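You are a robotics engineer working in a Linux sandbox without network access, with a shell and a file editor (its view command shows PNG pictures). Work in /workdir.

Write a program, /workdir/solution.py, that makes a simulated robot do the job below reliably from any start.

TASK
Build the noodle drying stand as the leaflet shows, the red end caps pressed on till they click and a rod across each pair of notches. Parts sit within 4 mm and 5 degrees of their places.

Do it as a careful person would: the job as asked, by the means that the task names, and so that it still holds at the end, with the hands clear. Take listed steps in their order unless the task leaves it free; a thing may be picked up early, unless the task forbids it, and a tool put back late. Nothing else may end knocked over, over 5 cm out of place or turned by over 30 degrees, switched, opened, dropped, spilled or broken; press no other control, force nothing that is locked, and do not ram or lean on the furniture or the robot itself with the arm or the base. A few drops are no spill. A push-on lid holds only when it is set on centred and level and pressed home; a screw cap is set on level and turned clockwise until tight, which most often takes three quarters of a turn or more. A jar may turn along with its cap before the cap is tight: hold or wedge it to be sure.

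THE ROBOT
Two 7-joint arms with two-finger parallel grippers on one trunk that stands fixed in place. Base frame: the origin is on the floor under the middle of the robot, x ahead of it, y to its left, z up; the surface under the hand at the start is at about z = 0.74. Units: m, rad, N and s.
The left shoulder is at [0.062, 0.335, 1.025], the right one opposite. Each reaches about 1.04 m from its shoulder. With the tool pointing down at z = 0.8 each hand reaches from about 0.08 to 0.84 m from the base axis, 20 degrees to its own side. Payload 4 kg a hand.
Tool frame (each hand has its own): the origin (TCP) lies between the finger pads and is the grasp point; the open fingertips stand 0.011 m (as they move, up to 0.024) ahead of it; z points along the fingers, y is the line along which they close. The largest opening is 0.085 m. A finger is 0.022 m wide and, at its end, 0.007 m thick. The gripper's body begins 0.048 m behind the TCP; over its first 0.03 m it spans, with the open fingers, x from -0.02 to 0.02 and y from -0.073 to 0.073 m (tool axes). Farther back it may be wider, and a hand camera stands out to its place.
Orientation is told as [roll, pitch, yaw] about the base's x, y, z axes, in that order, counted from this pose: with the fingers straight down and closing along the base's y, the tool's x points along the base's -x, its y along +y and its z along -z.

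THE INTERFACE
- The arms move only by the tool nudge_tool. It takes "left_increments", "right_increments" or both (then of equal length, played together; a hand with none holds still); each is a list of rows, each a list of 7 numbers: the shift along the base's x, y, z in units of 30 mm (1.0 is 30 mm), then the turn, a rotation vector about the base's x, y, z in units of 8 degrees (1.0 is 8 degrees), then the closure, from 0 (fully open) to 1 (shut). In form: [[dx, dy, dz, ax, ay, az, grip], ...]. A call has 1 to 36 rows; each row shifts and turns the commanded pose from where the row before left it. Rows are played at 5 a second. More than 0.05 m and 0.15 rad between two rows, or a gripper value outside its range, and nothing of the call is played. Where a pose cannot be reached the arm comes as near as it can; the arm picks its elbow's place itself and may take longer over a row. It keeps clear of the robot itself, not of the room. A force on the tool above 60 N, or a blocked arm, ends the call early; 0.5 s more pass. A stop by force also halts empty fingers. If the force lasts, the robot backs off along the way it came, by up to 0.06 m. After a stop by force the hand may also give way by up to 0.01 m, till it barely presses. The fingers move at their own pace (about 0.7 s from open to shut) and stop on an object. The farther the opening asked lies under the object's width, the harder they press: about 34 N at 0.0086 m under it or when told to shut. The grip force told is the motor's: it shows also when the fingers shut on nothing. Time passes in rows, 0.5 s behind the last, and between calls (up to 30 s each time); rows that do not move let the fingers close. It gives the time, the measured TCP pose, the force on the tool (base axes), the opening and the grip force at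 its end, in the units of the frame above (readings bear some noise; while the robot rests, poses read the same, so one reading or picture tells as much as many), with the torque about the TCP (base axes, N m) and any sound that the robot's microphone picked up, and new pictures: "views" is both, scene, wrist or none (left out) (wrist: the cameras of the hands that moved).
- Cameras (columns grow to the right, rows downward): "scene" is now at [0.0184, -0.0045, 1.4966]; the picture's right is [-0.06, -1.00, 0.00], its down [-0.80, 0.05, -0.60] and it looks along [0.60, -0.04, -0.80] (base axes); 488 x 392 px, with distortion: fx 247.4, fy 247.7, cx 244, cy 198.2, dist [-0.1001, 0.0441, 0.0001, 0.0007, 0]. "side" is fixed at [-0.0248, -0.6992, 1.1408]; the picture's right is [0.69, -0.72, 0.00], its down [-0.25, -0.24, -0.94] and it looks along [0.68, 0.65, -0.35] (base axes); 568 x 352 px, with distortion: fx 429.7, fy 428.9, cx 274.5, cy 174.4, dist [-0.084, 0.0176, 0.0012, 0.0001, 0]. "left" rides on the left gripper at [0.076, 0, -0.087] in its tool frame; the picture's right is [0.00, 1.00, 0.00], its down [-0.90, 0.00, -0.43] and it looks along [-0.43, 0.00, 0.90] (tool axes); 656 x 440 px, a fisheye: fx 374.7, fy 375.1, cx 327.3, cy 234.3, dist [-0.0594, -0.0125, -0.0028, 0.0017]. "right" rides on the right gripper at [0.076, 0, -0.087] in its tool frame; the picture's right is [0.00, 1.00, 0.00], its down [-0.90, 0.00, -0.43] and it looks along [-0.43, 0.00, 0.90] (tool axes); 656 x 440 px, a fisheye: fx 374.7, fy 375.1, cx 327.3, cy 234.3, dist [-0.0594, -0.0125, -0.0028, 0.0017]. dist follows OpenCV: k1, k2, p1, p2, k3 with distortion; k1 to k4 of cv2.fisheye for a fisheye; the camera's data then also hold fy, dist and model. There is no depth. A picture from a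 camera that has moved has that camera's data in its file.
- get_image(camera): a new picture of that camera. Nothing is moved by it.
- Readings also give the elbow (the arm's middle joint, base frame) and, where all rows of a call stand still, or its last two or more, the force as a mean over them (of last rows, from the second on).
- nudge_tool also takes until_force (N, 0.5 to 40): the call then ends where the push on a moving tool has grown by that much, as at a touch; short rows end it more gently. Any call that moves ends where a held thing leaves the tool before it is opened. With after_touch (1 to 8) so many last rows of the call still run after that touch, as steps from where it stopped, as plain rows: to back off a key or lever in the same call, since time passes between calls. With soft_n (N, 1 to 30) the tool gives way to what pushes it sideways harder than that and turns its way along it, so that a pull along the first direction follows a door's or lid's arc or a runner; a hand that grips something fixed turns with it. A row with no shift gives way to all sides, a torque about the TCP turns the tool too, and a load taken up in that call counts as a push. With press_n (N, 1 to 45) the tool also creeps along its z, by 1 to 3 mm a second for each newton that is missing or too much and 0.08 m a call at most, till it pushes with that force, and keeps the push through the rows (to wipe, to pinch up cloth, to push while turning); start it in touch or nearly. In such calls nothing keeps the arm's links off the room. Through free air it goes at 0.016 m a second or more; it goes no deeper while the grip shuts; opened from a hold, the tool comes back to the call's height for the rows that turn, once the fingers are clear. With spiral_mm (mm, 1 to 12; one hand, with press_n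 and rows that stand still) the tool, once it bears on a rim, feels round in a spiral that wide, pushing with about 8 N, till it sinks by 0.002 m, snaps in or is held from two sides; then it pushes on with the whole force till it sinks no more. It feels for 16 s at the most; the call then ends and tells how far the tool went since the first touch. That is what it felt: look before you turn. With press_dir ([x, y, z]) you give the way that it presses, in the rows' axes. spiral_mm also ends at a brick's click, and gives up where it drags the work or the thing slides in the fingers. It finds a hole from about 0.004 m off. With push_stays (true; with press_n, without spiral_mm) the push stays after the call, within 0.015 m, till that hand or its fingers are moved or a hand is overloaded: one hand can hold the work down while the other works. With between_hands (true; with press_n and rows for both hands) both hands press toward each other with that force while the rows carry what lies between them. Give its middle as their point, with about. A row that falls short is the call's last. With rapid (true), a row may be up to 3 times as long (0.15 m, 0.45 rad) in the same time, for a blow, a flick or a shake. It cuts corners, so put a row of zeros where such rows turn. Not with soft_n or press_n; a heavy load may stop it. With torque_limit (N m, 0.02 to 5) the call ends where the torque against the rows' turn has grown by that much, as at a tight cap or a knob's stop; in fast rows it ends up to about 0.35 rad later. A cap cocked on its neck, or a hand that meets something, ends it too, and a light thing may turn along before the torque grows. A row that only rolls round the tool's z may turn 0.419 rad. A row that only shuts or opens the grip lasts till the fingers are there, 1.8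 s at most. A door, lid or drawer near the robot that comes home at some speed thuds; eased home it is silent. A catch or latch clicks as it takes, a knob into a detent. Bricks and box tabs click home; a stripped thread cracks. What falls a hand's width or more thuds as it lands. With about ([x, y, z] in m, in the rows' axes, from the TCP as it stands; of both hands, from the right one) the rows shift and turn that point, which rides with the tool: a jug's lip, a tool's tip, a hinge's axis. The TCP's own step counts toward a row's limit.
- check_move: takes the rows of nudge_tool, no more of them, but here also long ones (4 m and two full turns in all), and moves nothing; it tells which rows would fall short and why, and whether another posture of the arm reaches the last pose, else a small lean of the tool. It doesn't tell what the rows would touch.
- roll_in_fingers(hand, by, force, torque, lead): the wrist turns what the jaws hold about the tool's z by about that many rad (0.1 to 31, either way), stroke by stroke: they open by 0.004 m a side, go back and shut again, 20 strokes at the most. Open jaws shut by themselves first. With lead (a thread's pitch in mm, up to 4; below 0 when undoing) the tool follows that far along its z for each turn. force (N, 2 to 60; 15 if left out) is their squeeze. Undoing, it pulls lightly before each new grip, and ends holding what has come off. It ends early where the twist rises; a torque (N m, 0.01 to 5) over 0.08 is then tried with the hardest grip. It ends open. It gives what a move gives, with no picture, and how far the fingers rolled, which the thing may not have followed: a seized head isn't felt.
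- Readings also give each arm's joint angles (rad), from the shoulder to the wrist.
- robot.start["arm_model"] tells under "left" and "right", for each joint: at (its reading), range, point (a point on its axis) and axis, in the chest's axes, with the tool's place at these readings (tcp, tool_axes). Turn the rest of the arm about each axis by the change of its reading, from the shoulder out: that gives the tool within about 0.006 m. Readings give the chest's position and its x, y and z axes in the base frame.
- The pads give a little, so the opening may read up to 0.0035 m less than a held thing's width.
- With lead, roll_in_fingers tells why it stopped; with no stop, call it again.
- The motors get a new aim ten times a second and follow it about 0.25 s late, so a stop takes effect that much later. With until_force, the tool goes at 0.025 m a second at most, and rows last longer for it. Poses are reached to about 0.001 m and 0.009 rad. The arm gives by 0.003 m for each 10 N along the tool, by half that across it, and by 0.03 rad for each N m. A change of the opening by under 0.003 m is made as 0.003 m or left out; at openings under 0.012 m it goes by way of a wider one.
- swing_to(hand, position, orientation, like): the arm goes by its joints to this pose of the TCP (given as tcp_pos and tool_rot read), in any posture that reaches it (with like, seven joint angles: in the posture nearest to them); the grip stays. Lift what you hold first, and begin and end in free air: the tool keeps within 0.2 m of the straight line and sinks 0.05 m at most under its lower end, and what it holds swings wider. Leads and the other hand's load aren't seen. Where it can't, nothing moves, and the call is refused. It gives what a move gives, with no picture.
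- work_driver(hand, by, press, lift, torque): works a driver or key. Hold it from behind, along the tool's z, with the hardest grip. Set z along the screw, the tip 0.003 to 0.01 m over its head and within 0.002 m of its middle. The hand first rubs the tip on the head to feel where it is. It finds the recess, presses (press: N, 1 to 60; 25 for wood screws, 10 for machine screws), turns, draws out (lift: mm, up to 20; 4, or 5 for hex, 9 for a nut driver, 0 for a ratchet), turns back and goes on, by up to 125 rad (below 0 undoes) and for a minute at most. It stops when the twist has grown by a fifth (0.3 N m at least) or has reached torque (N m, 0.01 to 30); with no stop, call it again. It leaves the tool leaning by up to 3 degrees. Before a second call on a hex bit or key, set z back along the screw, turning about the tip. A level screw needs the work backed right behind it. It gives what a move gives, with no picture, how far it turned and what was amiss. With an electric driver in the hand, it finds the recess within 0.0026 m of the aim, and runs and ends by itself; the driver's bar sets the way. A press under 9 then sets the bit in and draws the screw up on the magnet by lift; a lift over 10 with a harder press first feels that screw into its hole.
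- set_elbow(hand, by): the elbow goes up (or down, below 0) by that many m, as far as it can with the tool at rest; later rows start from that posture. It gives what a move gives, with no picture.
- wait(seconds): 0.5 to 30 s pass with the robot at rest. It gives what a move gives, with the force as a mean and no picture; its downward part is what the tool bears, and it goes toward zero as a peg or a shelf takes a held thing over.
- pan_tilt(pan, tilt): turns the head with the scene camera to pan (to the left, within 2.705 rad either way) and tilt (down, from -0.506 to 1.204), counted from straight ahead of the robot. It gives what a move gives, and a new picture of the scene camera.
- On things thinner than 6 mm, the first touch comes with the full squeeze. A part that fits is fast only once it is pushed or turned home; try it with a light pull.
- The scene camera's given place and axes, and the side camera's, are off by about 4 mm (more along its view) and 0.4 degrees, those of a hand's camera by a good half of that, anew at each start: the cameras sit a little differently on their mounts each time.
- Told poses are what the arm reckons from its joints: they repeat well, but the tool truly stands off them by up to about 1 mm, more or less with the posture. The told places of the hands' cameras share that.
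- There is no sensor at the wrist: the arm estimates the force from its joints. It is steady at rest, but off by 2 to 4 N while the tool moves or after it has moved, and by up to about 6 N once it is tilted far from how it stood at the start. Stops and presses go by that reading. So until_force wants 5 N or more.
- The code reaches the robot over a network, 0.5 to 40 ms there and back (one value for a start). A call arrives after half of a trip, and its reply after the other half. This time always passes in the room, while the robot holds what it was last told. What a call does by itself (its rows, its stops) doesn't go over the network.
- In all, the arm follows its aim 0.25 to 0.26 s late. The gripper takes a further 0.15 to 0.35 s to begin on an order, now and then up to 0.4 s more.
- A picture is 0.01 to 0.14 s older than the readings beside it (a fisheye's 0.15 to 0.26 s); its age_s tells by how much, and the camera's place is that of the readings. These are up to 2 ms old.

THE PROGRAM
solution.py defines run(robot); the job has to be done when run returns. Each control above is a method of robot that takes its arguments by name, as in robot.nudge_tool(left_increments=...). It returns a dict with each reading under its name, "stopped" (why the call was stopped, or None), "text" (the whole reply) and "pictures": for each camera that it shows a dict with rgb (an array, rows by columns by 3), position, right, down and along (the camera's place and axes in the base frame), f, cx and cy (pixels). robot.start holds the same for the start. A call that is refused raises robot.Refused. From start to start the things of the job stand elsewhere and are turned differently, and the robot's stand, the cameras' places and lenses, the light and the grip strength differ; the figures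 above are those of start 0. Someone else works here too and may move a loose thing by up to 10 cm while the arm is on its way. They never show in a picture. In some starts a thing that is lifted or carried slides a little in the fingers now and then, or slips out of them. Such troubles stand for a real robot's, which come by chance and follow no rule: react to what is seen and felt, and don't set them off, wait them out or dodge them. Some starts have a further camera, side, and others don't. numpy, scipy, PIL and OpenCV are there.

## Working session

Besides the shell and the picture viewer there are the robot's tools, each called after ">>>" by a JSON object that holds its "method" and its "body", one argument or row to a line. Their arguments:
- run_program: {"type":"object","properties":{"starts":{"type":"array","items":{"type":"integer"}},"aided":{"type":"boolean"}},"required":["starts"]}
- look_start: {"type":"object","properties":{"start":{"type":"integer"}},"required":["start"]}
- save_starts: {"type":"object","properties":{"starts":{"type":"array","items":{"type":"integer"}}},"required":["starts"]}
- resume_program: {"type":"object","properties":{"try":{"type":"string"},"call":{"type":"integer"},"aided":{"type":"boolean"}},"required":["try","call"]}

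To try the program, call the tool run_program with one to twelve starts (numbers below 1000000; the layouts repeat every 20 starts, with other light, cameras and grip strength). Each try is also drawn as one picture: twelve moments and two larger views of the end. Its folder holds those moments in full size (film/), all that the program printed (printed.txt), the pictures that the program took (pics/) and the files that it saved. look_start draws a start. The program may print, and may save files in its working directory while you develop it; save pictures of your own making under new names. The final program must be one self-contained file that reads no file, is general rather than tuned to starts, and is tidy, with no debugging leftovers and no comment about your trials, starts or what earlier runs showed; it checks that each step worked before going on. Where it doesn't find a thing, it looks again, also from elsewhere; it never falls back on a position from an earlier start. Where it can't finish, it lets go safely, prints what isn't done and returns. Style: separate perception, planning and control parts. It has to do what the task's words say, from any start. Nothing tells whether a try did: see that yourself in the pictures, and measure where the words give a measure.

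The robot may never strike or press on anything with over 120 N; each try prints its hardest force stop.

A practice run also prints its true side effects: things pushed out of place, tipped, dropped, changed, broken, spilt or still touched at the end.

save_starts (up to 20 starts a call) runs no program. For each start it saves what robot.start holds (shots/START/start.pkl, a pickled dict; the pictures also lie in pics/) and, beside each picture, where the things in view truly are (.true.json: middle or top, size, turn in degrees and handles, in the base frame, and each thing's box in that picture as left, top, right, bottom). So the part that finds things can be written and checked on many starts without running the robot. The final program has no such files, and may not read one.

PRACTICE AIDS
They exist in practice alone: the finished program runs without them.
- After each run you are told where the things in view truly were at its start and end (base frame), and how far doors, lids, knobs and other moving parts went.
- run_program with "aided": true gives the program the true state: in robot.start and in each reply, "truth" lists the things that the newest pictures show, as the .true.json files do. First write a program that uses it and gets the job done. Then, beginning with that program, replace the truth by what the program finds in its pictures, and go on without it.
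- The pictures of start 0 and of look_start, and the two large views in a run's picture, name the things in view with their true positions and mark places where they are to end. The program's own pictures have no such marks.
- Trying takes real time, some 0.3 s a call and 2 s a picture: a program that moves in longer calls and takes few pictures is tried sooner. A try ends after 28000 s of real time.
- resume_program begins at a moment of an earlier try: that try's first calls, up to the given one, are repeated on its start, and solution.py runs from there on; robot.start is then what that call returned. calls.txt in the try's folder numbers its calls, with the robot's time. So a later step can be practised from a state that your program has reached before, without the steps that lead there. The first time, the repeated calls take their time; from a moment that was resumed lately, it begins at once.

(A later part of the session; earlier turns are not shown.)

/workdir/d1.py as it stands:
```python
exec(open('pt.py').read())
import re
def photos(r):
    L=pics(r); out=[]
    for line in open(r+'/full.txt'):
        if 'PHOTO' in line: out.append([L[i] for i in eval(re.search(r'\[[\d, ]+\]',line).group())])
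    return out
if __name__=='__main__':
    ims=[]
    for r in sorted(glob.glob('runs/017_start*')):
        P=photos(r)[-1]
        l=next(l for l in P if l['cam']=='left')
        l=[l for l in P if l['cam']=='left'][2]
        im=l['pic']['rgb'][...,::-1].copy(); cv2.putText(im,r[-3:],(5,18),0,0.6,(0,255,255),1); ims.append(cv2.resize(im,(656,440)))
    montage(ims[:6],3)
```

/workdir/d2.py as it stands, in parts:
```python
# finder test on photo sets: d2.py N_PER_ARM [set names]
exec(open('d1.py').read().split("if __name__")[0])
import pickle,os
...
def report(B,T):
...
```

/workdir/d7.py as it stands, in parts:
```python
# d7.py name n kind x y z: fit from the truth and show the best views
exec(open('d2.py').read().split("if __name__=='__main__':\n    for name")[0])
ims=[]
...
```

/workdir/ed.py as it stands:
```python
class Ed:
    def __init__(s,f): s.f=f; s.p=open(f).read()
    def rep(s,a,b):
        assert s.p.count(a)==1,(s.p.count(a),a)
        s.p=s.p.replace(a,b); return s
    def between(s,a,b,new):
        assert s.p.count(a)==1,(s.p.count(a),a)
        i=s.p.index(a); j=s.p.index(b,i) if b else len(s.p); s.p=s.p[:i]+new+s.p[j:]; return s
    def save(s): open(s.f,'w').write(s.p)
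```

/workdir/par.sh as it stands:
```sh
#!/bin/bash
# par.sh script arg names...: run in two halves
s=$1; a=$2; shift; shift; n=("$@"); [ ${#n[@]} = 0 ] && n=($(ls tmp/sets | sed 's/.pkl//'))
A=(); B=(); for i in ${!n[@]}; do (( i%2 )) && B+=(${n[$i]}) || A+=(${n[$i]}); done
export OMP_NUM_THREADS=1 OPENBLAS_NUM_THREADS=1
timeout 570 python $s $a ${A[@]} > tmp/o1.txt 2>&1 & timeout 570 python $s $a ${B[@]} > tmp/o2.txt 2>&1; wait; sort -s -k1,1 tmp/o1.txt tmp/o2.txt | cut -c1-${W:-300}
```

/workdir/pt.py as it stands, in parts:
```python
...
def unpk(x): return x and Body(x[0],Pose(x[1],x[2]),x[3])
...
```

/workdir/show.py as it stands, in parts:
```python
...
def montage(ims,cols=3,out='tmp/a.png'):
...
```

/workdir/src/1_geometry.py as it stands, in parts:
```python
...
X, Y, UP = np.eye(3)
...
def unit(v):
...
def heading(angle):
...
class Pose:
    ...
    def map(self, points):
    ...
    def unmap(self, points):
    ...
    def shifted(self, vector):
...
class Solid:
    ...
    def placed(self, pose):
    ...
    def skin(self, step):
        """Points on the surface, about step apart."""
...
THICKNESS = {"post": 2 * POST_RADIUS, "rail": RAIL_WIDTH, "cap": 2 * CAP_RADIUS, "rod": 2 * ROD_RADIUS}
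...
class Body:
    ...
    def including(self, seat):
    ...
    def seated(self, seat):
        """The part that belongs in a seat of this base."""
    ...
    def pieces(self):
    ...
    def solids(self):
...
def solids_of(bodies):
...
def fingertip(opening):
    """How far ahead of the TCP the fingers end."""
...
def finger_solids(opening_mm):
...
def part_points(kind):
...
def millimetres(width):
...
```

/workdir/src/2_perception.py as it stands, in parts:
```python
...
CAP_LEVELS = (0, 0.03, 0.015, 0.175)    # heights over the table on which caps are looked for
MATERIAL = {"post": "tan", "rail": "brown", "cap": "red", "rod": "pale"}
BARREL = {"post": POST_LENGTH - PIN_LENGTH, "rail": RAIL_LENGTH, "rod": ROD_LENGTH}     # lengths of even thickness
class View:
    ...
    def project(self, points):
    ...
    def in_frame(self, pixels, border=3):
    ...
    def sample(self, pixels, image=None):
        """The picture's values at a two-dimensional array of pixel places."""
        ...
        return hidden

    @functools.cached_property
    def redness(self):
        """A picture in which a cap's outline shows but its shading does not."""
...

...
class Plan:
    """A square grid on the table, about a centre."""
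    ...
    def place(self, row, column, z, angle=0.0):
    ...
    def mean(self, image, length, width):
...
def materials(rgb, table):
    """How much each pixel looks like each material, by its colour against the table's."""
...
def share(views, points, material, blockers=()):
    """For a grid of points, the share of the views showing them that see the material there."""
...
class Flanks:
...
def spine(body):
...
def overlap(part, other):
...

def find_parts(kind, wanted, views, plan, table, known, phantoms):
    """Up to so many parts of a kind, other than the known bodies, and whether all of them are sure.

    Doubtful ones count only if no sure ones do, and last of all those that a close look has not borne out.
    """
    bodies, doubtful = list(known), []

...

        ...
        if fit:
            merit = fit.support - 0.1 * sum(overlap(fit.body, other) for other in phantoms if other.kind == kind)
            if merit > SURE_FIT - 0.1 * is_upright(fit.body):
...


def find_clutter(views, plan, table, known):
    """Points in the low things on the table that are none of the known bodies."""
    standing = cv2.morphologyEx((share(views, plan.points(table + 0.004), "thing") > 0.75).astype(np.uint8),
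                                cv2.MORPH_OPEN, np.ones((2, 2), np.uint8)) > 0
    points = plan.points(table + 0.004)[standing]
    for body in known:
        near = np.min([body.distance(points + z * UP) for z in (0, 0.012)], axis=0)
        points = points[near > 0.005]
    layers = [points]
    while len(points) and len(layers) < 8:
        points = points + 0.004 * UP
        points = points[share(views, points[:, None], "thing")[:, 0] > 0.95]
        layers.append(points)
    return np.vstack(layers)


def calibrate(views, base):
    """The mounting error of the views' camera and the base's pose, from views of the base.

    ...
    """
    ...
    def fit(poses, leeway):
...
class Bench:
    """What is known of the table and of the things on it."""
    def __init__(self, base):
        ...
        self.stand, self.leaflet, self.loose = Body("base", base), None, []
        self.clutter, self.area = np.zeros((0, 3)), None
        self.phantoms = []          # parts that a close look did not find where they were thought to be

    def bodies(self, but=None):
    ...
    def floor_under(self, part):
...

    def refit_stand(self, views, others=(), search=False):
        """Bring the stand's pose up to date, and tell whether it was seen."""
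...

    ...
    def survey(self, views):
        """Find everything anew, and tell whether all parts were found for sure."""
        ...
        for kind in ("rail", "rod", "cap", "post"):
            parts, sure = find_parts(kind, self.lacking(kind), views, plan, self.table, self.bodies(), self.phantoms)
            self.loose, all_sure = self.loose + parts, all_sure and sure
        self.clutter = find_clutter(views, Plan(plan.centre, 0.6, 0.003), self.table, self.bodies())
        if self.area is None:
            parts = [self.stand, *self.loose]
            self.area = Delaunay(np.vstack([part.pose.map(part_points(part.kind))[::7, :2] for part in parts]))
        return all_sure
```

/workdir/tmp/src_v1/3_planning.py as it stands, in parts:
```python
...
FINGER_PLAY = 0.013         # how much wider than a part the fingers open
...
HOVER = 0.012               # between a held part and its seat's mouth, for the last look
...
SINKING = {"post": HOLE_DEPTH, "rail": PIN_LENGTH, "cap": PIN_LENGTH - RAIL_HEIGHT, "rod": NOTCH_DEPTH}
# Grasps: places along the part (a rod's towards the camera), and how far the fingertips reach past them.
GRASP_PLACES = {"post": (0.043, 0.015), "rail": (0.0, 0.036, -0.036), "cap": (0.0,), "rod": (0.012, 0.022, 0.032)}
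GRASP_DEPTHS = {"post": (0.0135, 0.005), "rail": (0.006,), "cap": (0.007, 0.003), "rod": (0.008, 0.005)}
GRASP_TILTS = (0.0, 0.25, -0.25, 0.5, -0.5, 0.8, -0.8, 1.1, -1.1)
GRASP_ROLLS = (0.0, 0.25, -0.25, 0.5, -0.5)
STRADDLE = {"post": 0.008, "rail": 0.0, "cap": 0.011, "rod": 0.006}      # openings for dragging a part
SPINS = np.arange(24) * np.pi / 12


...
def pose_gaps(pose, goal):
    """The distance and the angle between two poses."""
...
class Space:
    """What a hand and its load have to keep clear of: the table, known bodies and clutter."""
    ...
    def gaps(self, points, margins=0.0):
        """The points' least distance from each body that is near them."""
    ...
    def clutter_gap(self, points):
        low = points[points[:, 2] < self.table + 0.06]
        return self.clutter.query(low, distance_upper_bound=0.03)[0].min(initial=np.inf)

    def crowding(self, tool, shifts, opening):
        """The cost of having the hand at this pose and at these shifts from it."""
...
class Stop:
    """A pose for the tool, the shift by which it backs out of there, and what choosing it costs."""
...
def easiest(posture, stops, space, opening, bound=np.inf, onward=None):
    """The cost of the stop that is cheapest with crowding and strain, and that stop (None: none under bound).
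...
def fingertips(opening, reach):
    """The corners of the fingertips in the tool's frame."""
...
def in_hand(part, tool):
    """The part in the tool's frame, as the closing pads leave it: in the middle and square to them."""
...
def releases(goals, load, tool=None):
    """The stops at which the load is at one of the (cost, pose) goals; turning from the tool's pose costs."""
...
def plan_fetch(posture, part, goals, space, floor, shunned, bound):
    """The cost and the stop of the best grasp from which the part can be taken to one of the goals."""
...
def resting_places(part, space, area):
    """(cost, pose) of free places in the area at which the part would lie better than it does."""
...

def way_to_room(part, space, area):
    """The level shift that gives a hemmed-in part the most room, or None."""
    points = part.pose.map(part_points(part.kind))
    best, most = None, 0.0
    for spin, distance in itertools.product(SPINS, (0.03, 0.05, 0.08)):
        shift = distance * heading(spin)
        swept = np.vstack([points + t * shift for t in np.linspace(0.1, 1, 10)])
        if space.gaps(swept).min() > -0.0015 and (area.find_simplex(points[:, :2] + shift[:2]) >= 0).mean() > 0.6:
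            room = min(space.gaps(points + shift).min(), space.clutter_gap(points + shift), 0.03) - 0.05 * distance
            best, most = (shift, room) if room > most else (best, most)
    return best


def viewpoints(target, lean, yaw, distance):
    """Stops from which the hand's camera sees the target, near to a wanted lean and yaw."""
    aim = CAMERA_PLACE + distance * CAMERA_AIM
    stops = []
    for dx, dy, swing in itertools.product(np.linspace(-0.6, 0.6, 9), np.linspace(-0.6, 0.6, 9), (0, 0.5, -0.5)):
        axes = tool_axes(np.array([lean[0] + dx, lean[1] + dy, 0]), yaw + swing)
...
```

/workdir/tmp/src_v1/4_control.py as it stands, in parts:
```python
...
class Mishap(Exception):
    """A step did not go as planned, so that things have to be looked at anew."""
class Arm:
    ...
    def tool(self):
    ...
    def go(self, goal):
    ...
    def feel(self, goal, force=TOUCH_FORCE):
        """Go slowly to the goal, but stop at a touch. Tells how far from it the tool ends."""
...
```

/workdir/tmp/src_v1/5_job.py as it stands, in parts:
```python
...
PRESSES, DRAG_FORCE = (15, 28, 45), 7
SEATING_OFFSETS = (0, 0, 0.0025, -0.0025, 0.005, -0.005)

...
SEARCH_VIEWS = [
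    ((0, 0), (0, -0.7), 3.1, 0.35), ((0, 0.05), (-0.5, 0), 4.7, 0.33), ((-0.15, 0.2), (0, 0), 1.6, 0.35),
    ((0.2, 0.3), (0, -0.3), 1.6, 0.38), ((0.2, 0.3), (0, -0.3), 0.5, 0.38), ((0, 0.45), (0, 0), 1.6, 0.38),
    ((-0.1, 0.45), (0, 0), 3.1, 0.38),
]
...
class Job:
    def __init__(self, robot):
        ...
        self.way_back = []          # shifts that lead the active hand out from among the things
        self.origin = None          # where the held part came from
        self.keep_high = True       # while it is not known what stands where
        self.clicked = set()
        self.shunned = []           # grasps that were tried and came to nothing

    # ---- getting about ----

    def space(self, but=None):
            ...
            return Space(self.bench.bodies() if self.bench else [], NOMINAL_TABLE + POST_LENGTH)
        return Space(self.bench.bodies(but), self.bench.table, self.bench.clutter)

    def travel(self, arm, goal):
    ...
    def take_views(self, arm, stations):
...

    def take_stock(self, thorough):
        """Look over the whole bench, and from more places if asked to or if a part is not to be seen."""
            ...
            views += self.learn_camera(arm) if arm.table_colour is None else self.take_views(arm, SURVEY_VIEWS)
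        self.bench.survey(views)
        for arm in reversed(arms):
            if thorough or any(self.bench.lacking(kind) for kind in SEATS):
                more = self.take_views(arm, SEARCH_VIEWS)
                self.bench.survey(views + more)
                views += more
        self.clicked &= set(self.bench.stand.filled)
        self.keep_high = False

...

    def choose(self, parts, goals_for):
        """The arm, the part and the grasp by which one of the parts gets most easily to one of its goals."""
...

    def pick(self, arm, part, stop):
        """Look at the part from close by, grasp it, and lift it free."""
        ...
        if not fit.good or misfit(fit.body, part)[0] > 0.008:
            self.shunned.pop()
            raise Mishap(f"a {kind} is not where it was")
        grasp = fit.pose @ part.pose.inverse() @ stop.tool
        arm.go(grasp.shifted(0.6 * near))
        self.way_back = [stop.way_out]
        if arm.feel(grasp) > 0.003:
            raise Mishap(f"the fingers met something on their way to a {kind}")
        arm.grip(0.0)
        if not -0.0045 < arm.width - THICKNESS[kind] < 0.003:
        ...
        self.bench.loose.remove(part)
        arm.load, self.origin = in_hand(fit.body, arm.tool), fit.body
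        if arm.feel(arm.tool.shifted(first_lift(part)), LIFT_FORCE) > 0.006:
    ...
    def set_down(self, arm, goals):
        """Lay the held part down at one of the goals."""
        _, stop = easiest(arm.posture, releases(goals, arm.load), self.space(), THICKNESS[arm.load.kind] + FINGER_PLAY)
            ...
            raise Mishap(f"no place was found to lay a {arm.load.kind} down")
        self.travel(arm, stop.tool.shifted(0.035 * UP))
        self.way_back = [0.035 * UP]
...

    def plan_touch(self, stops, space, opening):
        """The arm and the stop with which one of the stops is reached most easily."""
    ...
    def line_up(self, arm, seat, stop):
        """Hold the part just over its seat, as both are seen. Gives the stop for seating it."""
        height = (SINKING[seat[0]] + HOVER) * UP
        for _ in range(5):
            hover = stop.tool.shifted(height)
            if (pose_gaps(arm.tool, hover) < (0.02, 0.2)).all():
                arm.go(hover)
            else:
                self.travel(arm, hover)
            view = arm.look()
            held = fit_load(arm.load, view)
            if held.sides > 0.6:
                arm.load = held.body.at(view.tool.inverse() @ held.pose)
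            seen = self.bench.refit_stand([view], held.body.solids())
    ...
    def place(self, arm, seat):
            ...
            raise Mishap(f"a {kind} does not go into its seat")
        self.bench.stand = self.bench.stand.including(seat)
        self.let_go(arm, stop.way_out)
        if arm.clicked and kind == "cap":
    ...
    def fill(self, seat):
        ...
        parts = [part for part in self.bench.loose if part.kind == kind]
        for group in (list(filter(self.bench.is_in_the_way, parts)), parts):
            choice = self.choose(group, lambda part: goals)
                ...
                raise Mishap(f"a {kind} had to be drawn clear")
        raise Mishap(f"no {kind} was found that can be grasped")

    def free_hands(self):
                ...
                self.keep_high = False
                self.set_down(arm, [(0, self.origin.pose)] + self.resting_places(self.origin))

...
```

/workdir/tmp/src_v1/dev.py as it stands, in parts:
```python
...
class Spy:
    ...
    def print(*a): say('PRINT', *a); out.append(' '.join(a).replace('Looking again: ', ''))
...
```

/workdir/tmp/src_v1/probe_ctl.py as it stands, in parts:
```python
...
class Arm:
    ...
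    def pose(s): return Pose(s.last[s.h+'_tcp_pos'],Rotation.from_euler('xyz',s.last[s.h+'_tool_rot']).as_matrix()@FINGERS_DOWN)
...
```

View /workdir/tmp/a.png

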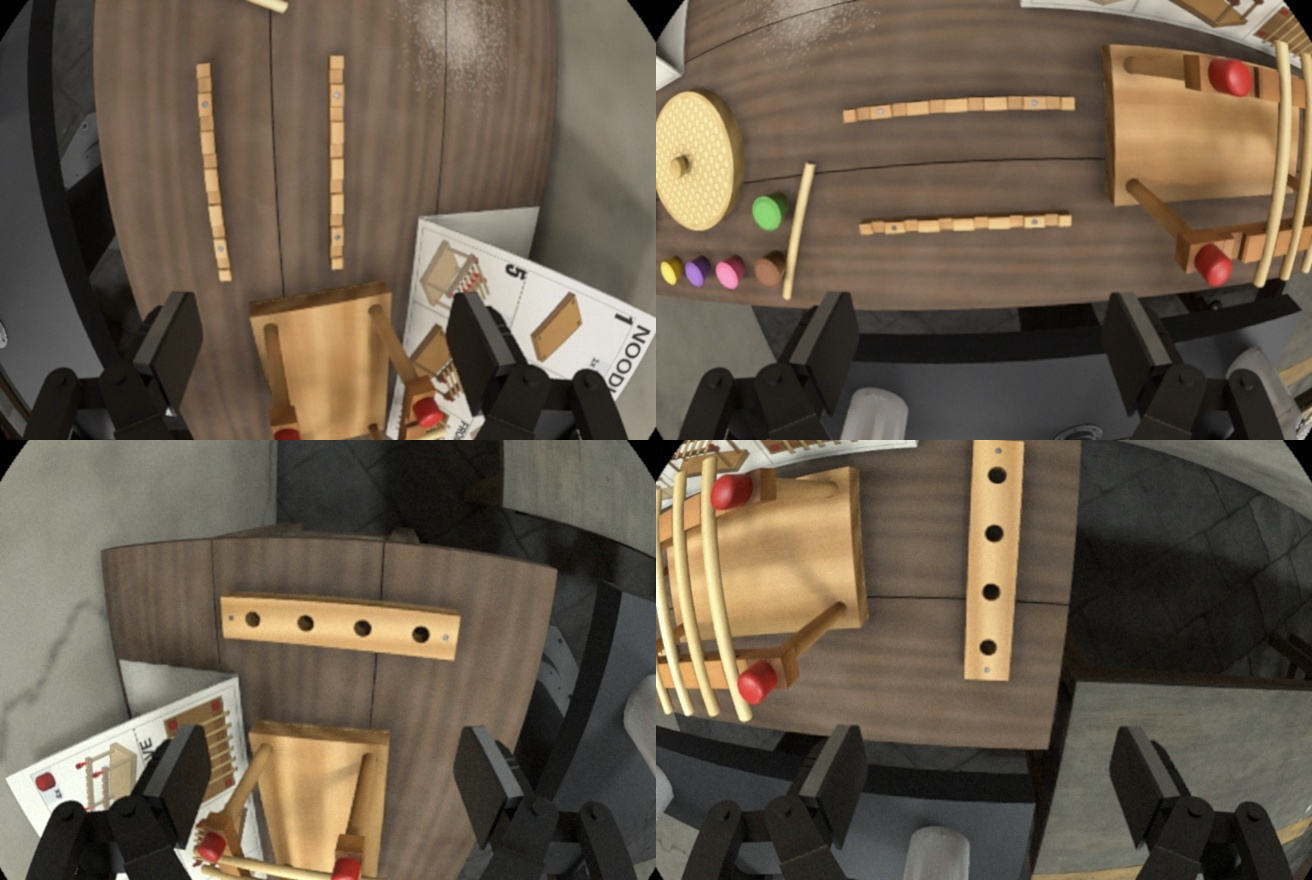

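```bash
cd /workdir; cp -r src tmp/src_v2; python - <<'E'
from ed import Ed
e=Ed('src/2_perception.py')
e.rep('def find_parts(kind, wanted, views, plan, table, known, phantoms):','def find_parts(kind, wanted, views, plan, table, known, suspicion):')
e.rep('''    Doubtful ones count only if no sure ones do, and last of all those that a close look has not borne out.
''','''    Doubtful ones count only if no sure ones do. suspicion(part) tells what speaks against a part.
''')
e.rep("merit = fit.support - 0.1 * sum(overlap(fit.body, other) for other in phantoms if other.kind == kind)","merit = fit.support - 0.1 * suspicion(fit.body)")
e.between('def find_clutter(','def calibrate(','''def find_clutter(views, plan, table, known):
    """Points in the low things on the table that are none of the known bodies."""
    floor = plan.points(table + 0.004)

    def unknown(mask):
        points, mask = floor[mask], mask.copy()
        mask[mask] = np.min([body.distance(points + z * UP) for body in known for z in (0, 0.012)], axis=0) > 0.005
        return mask

    covered = (share(views, floor, "thing") > 0.75).astype(np.uint8)
    covered = unknown(cv2.morphologyEx(covered, cv2.MORPH_OPEN, np.ones((2, 2), np.uint8)) > 0)
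    about = floor[unknown(cv2.dilate(covered.astype(np.uint8), np.ones((5, 5), np.uint8)) > 0)][:30000]
    above = about + np.arange(0.005, CLUTTER_HEIGHT, 0.005)[:, None, None] * UP
    return np.vstack([floor[covered], above[share(views, above, "thing") > 0.92]] if len(about) else [about])


''')
e.rep('''MATERIAL = {"post"''','''CLUTTER_HEIGHT = 0.06
MATERIAL = {"post"''')
e.rep('''        self.phantoms = []          # parts that a close look did not find where they were thought to be
''','''        self.fixtures = None        # the clutter when all parts were first found
        self.phantoms = []          # parts that a close look did not find where they were thought to be
''')
e.rep('''    def refit_stand(self, views''','''    def suspicion(self, part):
        """How many signs there are that a part has been taken for something else."""
        signs = sum(overlap(part, other) for other in self.phantoms if other.kind == part.kind)
        return signs + bool(self.fixtures and np.percentile(self.fixtures.query(spine(part))[0], 70) < 0.005)

    def refit_stand(self, views''')
e.rep("self.table, self.bodies(), self.phantoms)","self.table, self.bodies(), self.suspicion)")
e.rep('''        if self.area is None:
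            parts = [self.stand, *self.loose]
''','''        if self.fixtures is None:
            parts = [self.stand, *self.loose]
            self.fixtures = cKDTree(self.clutter) if all_sure else None
''')
e.save()
e=Ed('src/3_planning.py')
e.rep('''GRASP_PLACES = {"post": (0.043, 0.015), "rail": (0.0, 0.036, -0.036), "cap": (0.0,), "rod": (0.012, 0.022, 0.032)}
''','''GRASP_PLACES = {
    "post": (0.043, 0.015, -0.015, -0.045, -0.078),
    "rail": (0.0, 0.036, -0.036, 0.072, -0.072, 0.108, -0.108),
    "cap": (0.0,),
    "rod": (0.012, 0.022, 0.032, -0.025, 0.088, -0.088, 0.06, -0.06),
}
''')
e.rep("self.table + 0.06]","self.table + CLUTTER_HEIGHT + 0.03]")
e.between('def way_to_room(','def viewpoints(','''def way_to_room(part, space, area):
    """The level shift that gives a hemmed-in part the most room, or None if none gives it more than it has."""
    points = part.pose.map(part_points(part.kind))

    def room(shift):
        return min(space.gaps(points + shift).min(), space.clutter_gap(points + shift), 0.03)

    best, most = None, max(room(0 * UP), 0) + 0.004
    for spin, distance in itertools.product(SPINS, (0.03, 0.05, 0.08, 0.11)):
        shift = distance * heading(spin)
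        swept = np.vstack([points + t * shift for t in np.linspace(0.1, 1, 10)])
        if (room(shift) - 0.05 * distance > most and space.gaps(swept).min() > -0.0015
                and (area.find_simplex(points[:, :2] + shift[:2]) >= 0).mean() > 0.6):
            best, most = shift, room(shift) - 0.05 * distance
    return best


''')
e.save()
e=Ed('src/5_job.py')
e.rep('''SEATING_OFFSETS =''','''COST_STEPS, DETOUR = (1.5, 4, 8, 14, 30), 3     # easy ways are sought first; laying a part anew costs a detour
SEATING_OFFSETS =''')
e.rep('''        self.origin = None          # where the held part came from
''','''        self.origin = None          # the held part as it lay, and the stop at which it was grasped
        self.detours = 0            # how often parts have been laid anew since a seat was last filled
''')
e.rep('''came to nothing
''','''came to nothing
        self.bumps = []             # where the fingertips met something unseen
''')
e.rep("return Space(self.bench.bodies(but), self.bench.table, self.bench.clutter)","return Space(self.bench.bodies(but), self.bench.table, np.vstack([self.bench.clutter, *self.bumps]))")
e.between('''        self.bench.survey(views)
        for arm in reversed''','''        self.clicked &=''','''        for arm in reversed(arms):
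            if not thorough and self.bench.survey(views):
                break
            views += self.take_views(arm, SEARCH_VIEWS)
        else:
            self.bench.survey(views)
''')
e.rep("def take_stock(self, thorough):","def take_stock(self, thorough=False):")
e.between('    def choose(','    def pick(','''    def choose(self, parts, goals_for, bound):
        """The arm, the part and the grasp by which one of the parts gets most easily to one of its goals."""
        pairs = list(itertools.product(self.arms, parts if bound > 0 else ()))
        pairs.sort(key=lambda pair: np.linalg.norm(pair[1].pose.p - pair[0].home.p))
        choice = None
        for arm, part in pairs:
            change = 0.7 * (arm is not self.active) + 6 * max(-arm.side * part.pose.p[1] - 0.05, 0)
            cost, stop = plan_fetch(arm.posture, part, goals_for(part), self.space(part),
                                    self.bench.floor_under(part), self.shunned, bound - change)
            if stop:
                bound, choice = cost + change - 0.3, (arm, part, stop)
        return choice

''')
e.rep('''            self.shunned.pop()
            raise Mishap(f"a {kind} is not where it was")''','''            self.shunned.pop()
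            self.bench.phantoms.append(part)
            raise Mishap(f"a {kind} is not where it was")''')
e.rep('''        if arm.feel(grasp) > 0.003:
''','''        if arm.feel(grasp) > 0.003:
            self.bumps.append(arm.tool.map(fingertips(arm.opening, fingertip(arm.opening) + 0.003)))
''')
e.rep("arm.load, self.origin = in_hand(fit.body, arm.tool), fit.body","arm.load, self.origin = in_hand(fit.body, arm.tool), (fit.body, Stop(grasp, way_out=stop.way_out))")
e.between('''        """Lay the held part down at one''','''        self.travel(arm, stop.tool.shifted(0.035''','''        """Lay the held part down at one of the goals, or else back where it came from."""
        opening = THICKNESS[arm.load.kind] + FINGER_PLAY
        stop = easiest(arm.posture, releases(goals, arm.load), self.space(), opening)[1] or self.origin[1]
''')
e.rep('''    def plan_touch(''','''    def lay_anew(self, parts, bound):
        """Lay one of the parts down where it can be grasped better. Tells whether that was tried."""
        places = functools.lru_cache(None)(self.resting_places)
        choice = self.choose(parts, places, bound)
        if choice:
            goals = places(choice[1])
            self.pick(*choice)
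            self.set_down(choice[0], goals)
        return bool(choice)

    def plan_touch(''')
e.between('''        for group in (list(filter''','''        raise Mishap(f"no {kind} was found''','''        for group, bound in itertools.product((list(filter(self.bench.is_in_the_way, parts)), parts), COST_STEPS):
            choice = self.choose(group, lambda part: goals, bound)
            if choice:
                self.pick(*choice)
                return self.place(choice[0], seat)
            spare = bound - DETOUR * (1 + self.detours)
            if self.lay_anew(group, spare) or spare > DETOUR and any(map(self.drag, group)):
                self.detours += 1
                return self.take_stock()
''')
e.rep('''        self.bench.stand = self.bench.stand.including(seat)
''','''        self.bench.stand, self.detours, self.bumps = self.bench.stand.including(seat), 0, []
''')
e.rep("self.set_down(arm, [(0, self.origin.pose)] + self.resting_places(self.origin))","self.set_down(arm, [(0, self.origin[0].pose)] + self.resting_places(self.origin[0]))")
e.between('''        """Hold the part just over its seat''','''                arm.go(hover)''','''        """Hold the part just over its seat, as both are seen. Gives the stop for seating it.

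        A post is held a little aside, so that its foot and its hole are seen apart.
        """
        height = (SINKING[seat[0]] + HOVER) * UP
        aside = POST_ASIDE * unit(self.bench.stand.pose.p - self.bench.stand.seated(seat).pose.p) * (1, 1, 0)
        if seat[0] == "post" and self.space().crowding(stop.tool.shifted(height + aside), [], arm.width) < 1:
            height = height + aside
        for _ in range(5):
            hover = stop.tool.shifted(height)
            if (pose_gaps(arm.tool, hover) < (0.035, 0.2)).all():
''')
e.rep('''SEATING_OFFSETS =''','''POST_ASIDE = 0.03
SEATING_OFFSETS =''')
e.save()
E
cat tools_util.py | head -20; ls shots | head -30; ls shots/3 shots/3/pics
```

```text
import pickle, json, glob, numpy as np, cv2
def load(s): return pickle.load(open(f'/workdir/shots/{s}/start.pkl','rb'))
def truth(s):
    T={}
    for f in glob.glob(f'/workdir/shots/{s}/pics/*.true.json'):
        for t in json.load(open(f))['things']:
            T[(t['name'],tuple(t['centre']))]=t
    return [T[k] for k in sorted(T)]
0
1
10
11
12
13
14
15
16
17
18
19
2
3
4
5
6
7
8
9
shots/3:
pics
start.pkl

shots/3/pics:
000_left.json
000_left.png
000_left.true.json
000_right.json
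000_right.png
000_right.true.json
000_scene.json
000_scene.png
000_scene.true.json
000_side.json
000_side.png
000_side.true.json
```

```bash
cd /workdir; python - <<'E'
from ed import Ed
e=Ed('src/2_perception.py')
e.between('''        if self.fixtures is None:
''',None,'''        return all_sure

    def note_layout(self):
        """Remember what is no part of the kit, and where there is table for sure: amid the kit as it was laid out."""
        self.fixtures = cKDTree(self.clutter)
        points = [part.pose.map(part_points(part.kind))[::7, :2] for part in [self.stand, *self.loose]]
        self.area = Delaunay(np.vstack(points))
''')
e.rep('''        self.clutter, self.area = np.zeros((0, 3)), None
        self.fixtures = None        # the clutter when all parts were first found
''','''        self.clutter = np.zeros((0, 3))
        self.fixtures, self.area = cKDTree(self.clutter), None
''')
e.rep("return signs + bool(self.fixtures and np.percentile(self.fixtures.query(spine(part))[0], 70) < 0.005)","return signs + (np.mean(self.fixtures.query(spine(part))[0] < 0.005) > 0.7)")
e.save()
e=Ed('src/5_job.py')
e.rep('''        self.clicked &=''','''        if self.bench.area is None:
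            self.bench.note_layout()
        self.clicked &=''')
e.save()
E
cat > p0.py <<'E'
# cache surveyed benches of the photo sets
exec(open('d2.py').read().split("if __name__")[0])
os.makedirs('tmp/benches',exist_ok=True)
for name in sys.argv[2:]:
    B,V,T=load(name,5); t=time.time(); ok=B.survey(V)
    if not ok: B,V,T=load(name,12); ok=B.survey(V)
    pk=lambda x: x and (x.kind,x.pose.p,x.pose.R,x.filled)
    pickle.dump(dict(stand=pk(B.stand),leaflet=pk(B.leaflet),loose=[pk(p) for p in B.loose],clutter=B.clutter,table=B.table,T=T),open('tmp/benches/%s.pkl'%name,'wb'))
    print(name,ok,'%.0fs'%(time.time()-t),len(B.clutter),np.histogram(B.clutter[:,2]-B.table,np.arange(7)*0.01+0.001)[0],report(B,T),flush=True)
E
sed -i 's/timeout 570/timeout ${TO:-570}/g' par.sh; TO=1500 W=220 ./par.sh p0.py 5
```

```text
                                    ^
                                    ^
    exec(open('d1.py').read().split("
    exec(open('d1.py').read().split("
    exec(open('d2.py').read().split("if __name__")[0])
    exec(open('d2.py').read().split("if __name__")[0])
    ~~~~^^^^^^^^^^^^^^^^^^^^^^^^^^^^^^^^^^^^^^^^^^^^^^
    ~~~~^^^^^^^^^^^^^^^^^^^^^^^^^^^^^^^^^^^^^^^^^^^^^^
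  File "/workdir/p0.py", line 2, in <module>
  File "<string>", line 2
  File "/workdir/p0.py", line 2, in <module>
  File "<string>", line 2
SyntaxError: unterminated string literal (detected at line 2)
SyntaxError: unterminated string literal (detected at line 2)
Traceback (most recent call last):
Traceback (most recent call last):
```

```bash
cd /workdir; sed -i "2s/.*/__name__='lib'; exec(open('d2.py').read())/" p0.py; TO=1500 W=220 ./par.sh p0.py 5
```

```text
d300a True 6s 22082 [6183 5201 4540 3112 1893 1153] filled 5 lack [0, 0, 0, 0]
d300b False 26s 34381 [8006 7343 7088 5502 4004 2438] filled 5 lack [0, 0, 0, 0]
d302a False 60s 36049 [8301 7734 7604 5984 4003 2423] filled 2 lack [0, 0, 1, 0] off post[0.708, -0.287, 0.832] 3.7mm t0/0
d302b False 46s 34675 [8179 7653 7365 5618 3668 2192] filled 2 lack [0, 0, 1, 0] off post[0.708, -0.287, 0.832] 3.7mm t0/0
d304a False 99s 38140 [8286 8099 8154 6513 4329 2759] filled 0 lack [0, 0, 0, 0]
d304b False 112s 35232 [7912 7780 7787 5876 3673 2204] filled 0 lack [0, 0, 0, 0] MISS rod[0.483, 0.24, 0.758] t90 MISS rod[0.483, 0.278, 0.758] t90 MISS rod[0.506, 0.352, 0.746] t90 FALSE rod[0.483, 0.258, 0.76] FALSE r
d306a True 11s 26795 [6434 5996 5437 4057 2840 2031] filled 0 lack [0, 0, 0, 0] off rail[0.38, -0.159, 0.78] 0.4mm t179/0
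d306b False 59s 35491 [7996 8004 7707 5907 3688 2189] filled 0 lack [0, 0, 1, 0] MISS cap[0.45, -0.26, 0.781] t0
d306c False 59s 36228 [8323 8196 7718 5932 3776 2283] filled 0 lack [0, 0, 1, 0] off rail[0.38, -0.159, 0.78] 0.4mm t179/0 off rod[0.41, 0.059, 0.762] 4.0mm t90/90 MISS cap[0.45, -0.26, 0.781] t0
d309a False 105s 36094 [7954 7836 7756 6223 4035 2290] filled 0 lack [0, 0, 0, 0]
d309b False 97s 36046 [7880 7809 7800 6189 4029 2339] filled 0 lack [0, 0, 0, 0]
d309c True 12s 28432 [6911 6365 5762 4383 3043 1968] filled 0 lack [0, 0, 0, 0] MISS post[0.477, 0.058, 0.778] t90 FALSE post[0.66, -0.158, 0.794]
d311a False 18s 35857 [8595 7592 7455 5930 3957 2328] filled 6 lack [0, 0, 2, 0] MISS cap[0.486, 0.173, 0.926] t0 MISS cap[0.558, 0.033, 0.781] t90
d311b False 22s 36789 [8614 7634 7515 6051 4301 2674] filled 6 lack [0, 0, 2, 0] MISS cap[0.486, 0.173, 0.926] t0 MISS cap[0.558, 0.033, 0.781] t90
d311c False 24s 36912 [8942 7883 7515 6043 4132 2397] filled 6 lack [0, 0, 2, 1] MISS rod[0.527, 0.093, 0.921] t90 MISS cap[0.486, 0.173, 0.926] t0 MISS cap[0.558, 0.033, 0.781] t90
d313a True 4s 27550 [7459 6382 5540 3893 2574 1702] filled 6 lack [0, 0, 0, 0]
d313b True 4s 30346 [8029 6918 6076 4359 2950 2014] filled 6 lack [0, 0, 0, 0]
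d313c True 4s 31810 [8775 7149 6134 4504 3121 2127] filled 6 lack [0, 0, 0, 0]
d317a False 56s 37464 [8004 7931 7868 6389 4451 2821] filled 3 lack [0, 0, 0, 0]
d317b False 72s 36575 [7889 7570 7665 6304 4385 2762] filled 3 lack [0, 0, 1, 0]
n100_0 True 7s 18465 [4983 4390 3784 2680 1643  985] filled 0 lack [0, 0, 0, 0]
n100_2 False 13s 21722 [6538 5286 4344 2828 1682 1044] filled 5 lack [0, 0, 0, 1] MISS rod[0.562, 0.31, 0.746] t90
n101_0 True 7s 28061 [6689 5909 5424 4323 3267 2449] filled 0 lack [0, 0, 0, 0]
n103_0 False 19s 18466 [4852 4401 3786 2637 1664 1126] filled 0 lack [0, 0, 0, 0] off cap[0.538, -0.342, 0.751] 1.3mm t90/0
n103_4 True 8s 35877 [8827 7866 7089 5524 4156 2415] filled 15 lack [0, 0, 0, 0]
n105_0 True 7s 24511 [6237 5608 4926 3634 2478 1628] filled 0 lack [0, 0, 0, 0]
n107_0 False 19s 26732 [6599 5965 5261 4049 2838 2020] filled 0 lack [0, 0, 1, 0] MISS cap[0.562, -0.427, 0.751] t0
n109_0 True 7s 27724 [6607 6124 5523 4262 3043 2165] filled 0 lack [0, 0, 0, 0]
n109_1 True 1s 29356 [7996 6859 5943 4234 2720 1604] filled 16 lack [0, 0, 0, 0]
n6_14 True 36s 33658 [7315 7282 7266 5742 3790 2263] filled 3 lack [0, 0, 0, 0]
```

```bash
cd /workdir; cat > p2.py <<'E'
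exec(open('pt.py').read()); import pickle
def bench(name):
    d=pickle.load(open('tmp/benches/%s.pkl'%name,'rb')); s=unpk(d['stand']); B=Bench(s.pose); B.stand=s; B.leaflet=unpk(d['leaflet']); B.loose=[unpk(x) for x in d['loose']]; B.clutter=d['clutter']; B.table=d['table']; return B
def plan_img(B,extra=(),sc=600):
    im=np.zeros((int(0.65*sc),int(1.3*sc),3),np.uint8); px=lambda p:(np.c_[(0.7-p[:,1])*sc,(0.85-p[:,0])*sc]).astype(int)
    C=B.clutter[np.argsort(B.clutter[:,2])]; col=cv2.applyColorMap(np.clip((C[:,2]-B.table)/0.06*255,0,255).astype(np.uint8)[:,None],cv2.COLORMAP_JET)[:,0]
    for q,c in zip(px(C),col): cv2.circle(im,tuple(map(int,q)),1,tuple(map(int,c)),-1)
    for b in [p for b in B.bodies() for p in b.pieces()]+list(extra):
        P=np.vstack([s.skin(0.005) for s in b.solids()]); h=cv2.convexHull(px(P).astype(np.int32)); cv2.polylines(im,[h],True,{'base':(200,200,200),'leaflet':(90,90,90),'cap':(80,80,255)}.get(b.kind,(255,255,255)),1)
    return im
if __name__=='__main__':
    ims=[]
    for n in sys.argv[1:]:
        im=plan_img(bench(n)); cv2.putText(im,n,(5,18),0,0.6,(0,255,255),1); ims.append(im)
    montage(ims,2)
E
python p2.py n103_4 n105_0 d311a d306b n100_0 d304a
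```

```text
(no output)
```

View /workdir/tmp/a.png

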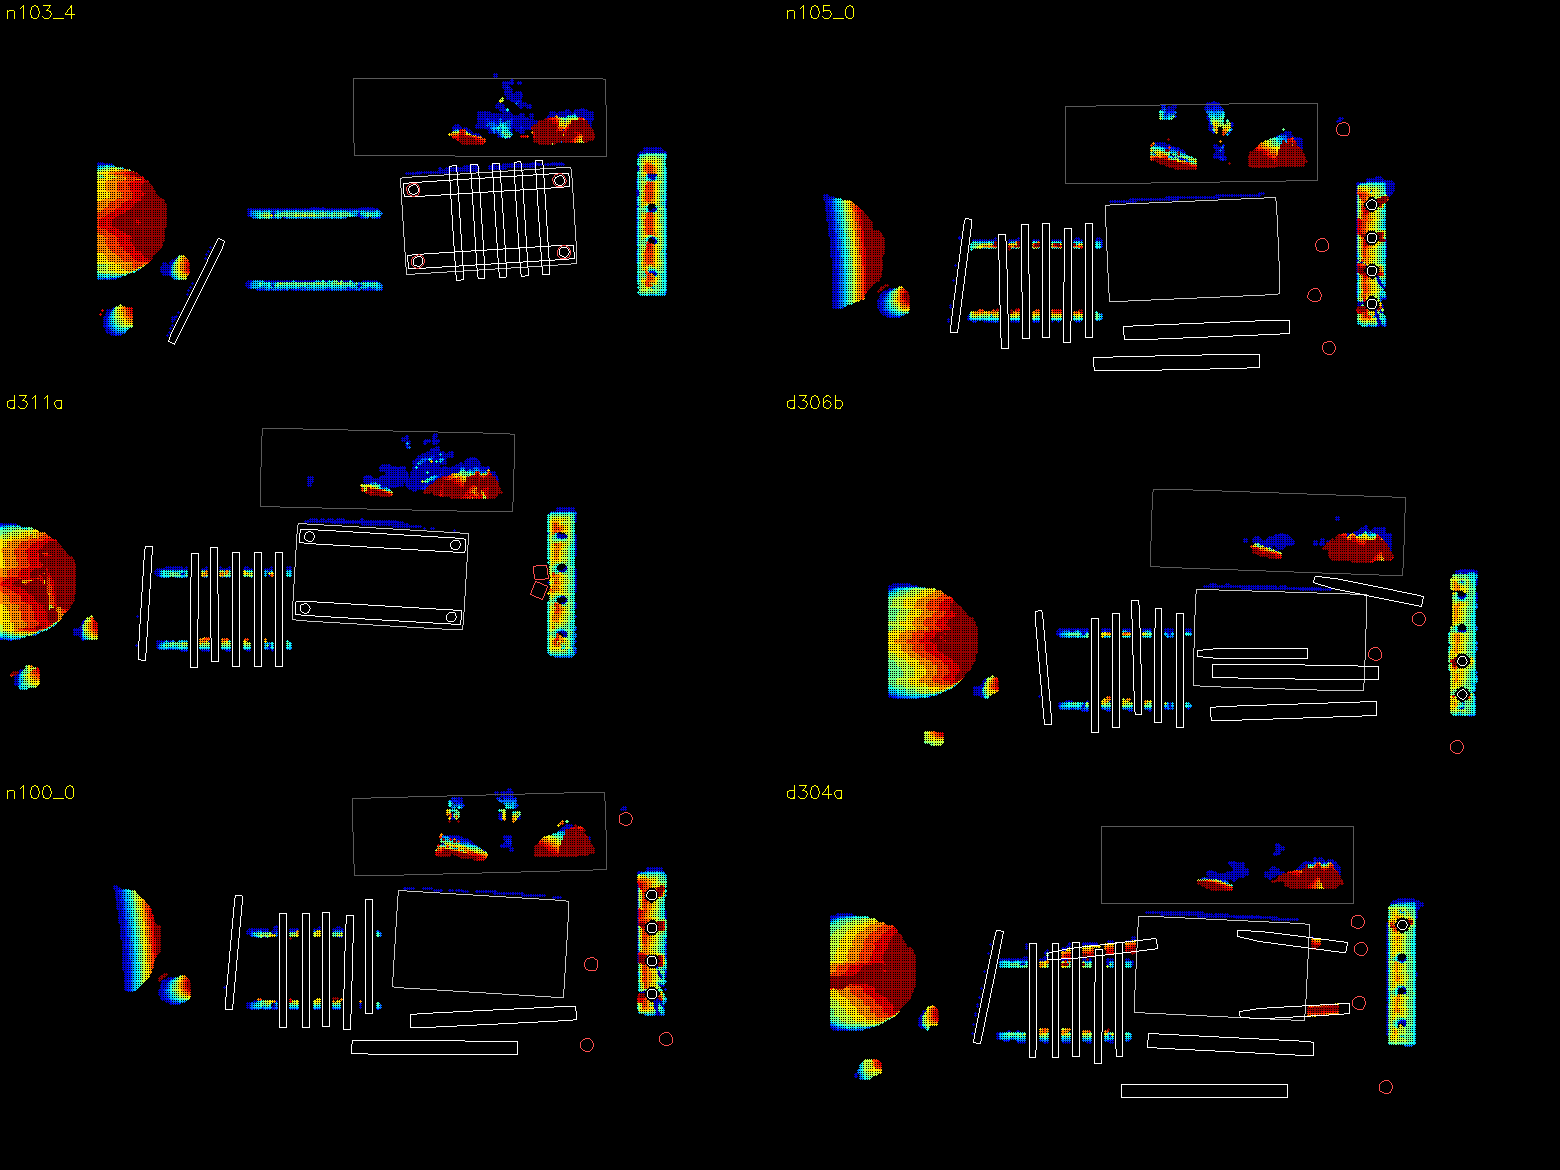

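```bash
cd /workdir; python - <<'E'
from ed import Ed
e=Ed('src/2_perception.py')
e.between('''    @functools.cached_property
    def unblocked''','''    @functools.cached_property
    def segments''','''    def clear_of(self, solids, margin):
        """One where none of the solids, grown by a margin in pixels, is in the picture, else zero."""
        mask = np.ones(self.rgb.shape[:2], np.float32)
        for solid in solids:
            skin = solid.skin(0.01)
            skin = skin[self.pose.unmap(skin)[:, 2] > 0.03]
            if len(skin) > 2:
                cv2.fillConvexPoly(mask, cv2.convexHull(self.project(skin).astype(np.int32)), 0)
        return cv2.erode(mask, np.ones((2 * margin + 1,) * 2, np.uint8))

    @functools.cached_property
    def unblocked(self):
        """One where the hand's own fingers are not in the picture, else zero."""
        fingers = finger_solids(millimetres(self.opening)) if self.tool else ()
        return self.clear_of([solid.placed(self.tool) for solid, _ in fingers], 4)

''')
e.between('def find_clutter(','def calibrate(','''def find_clutter(views, plan, table, known):
    """Points in the low things on the table: those at which the views see a thing that is no known body."""
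    grids = [plan.points(table + z) for z in np.arange(0.004, CLUTTER_HEIGHT, 0.007)]
    seen, shown = np.zeros((2, len(grids), plan.size, plan.size))
    for view in views:
        clear = view.clear_of(solids_of(known), 3) * view.unblocked
        image = np.dstack([clear * view.materials["thing"], clear])
        for i, pixels in enumerate(map(view.project, grids)):
            values = view.sample(pixels, image) * view.in_frame(pixels)[..., None]
            seen[i], shown[i] = seen[i] + values[..., 0], shown[i] + values[..., 1]
    filled = (seen > 0.85 * np.maximum(shown, 2.2)).astype(np.uint8)
    return np.vstack([grid[cv2.morphologyEx(layer, cv2.MORPH_OPEN, np.ones((2, 2), np.uint8)) > 0]
                      for grid, layer in zip(grids, filled)])


''')
e.rep("Plan(plan.centre, 0.6, 0.003)","Plan(plan.centre, 0.6, 0.004)")
e.save()
E
cat > p3.py <<'E'
__name__='lib'; exec(open('d2.py').read()); exec(open('p2.py').read().split("import pickle\n")[1])
for name in sys.argv[2:]:
    f='tmp/benches/%s.pkl'%name; d=pickle.load(open(f,'rb')); B=bench(name); _,V,T=load(name,int(sys.argv[1])); t=time.time()
    d['clutter']=find_clutter(V,Plan(B.stand.pose.p+0.05*Y,0.6,0.004),B.table,B.bodies()); print(name,len(d['clutter']),'%.1fs'%(time.time()-t)); pickle.dump(d,open(f,'wb'))
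E
./par.sh p3.py 5 n103_4 n105_0 d311a d306b n100_0 d304a; python p2.py n103_4 n105_0 d311a d306b n100_0 d304a
```

```text
d304a 9447 0.5s
d306b 9035 0.5s
d311a 9786 0.5s
n100_0 6226 0.5s
n103_4 7873 0.6s
n105_0 8236 0.6s
```

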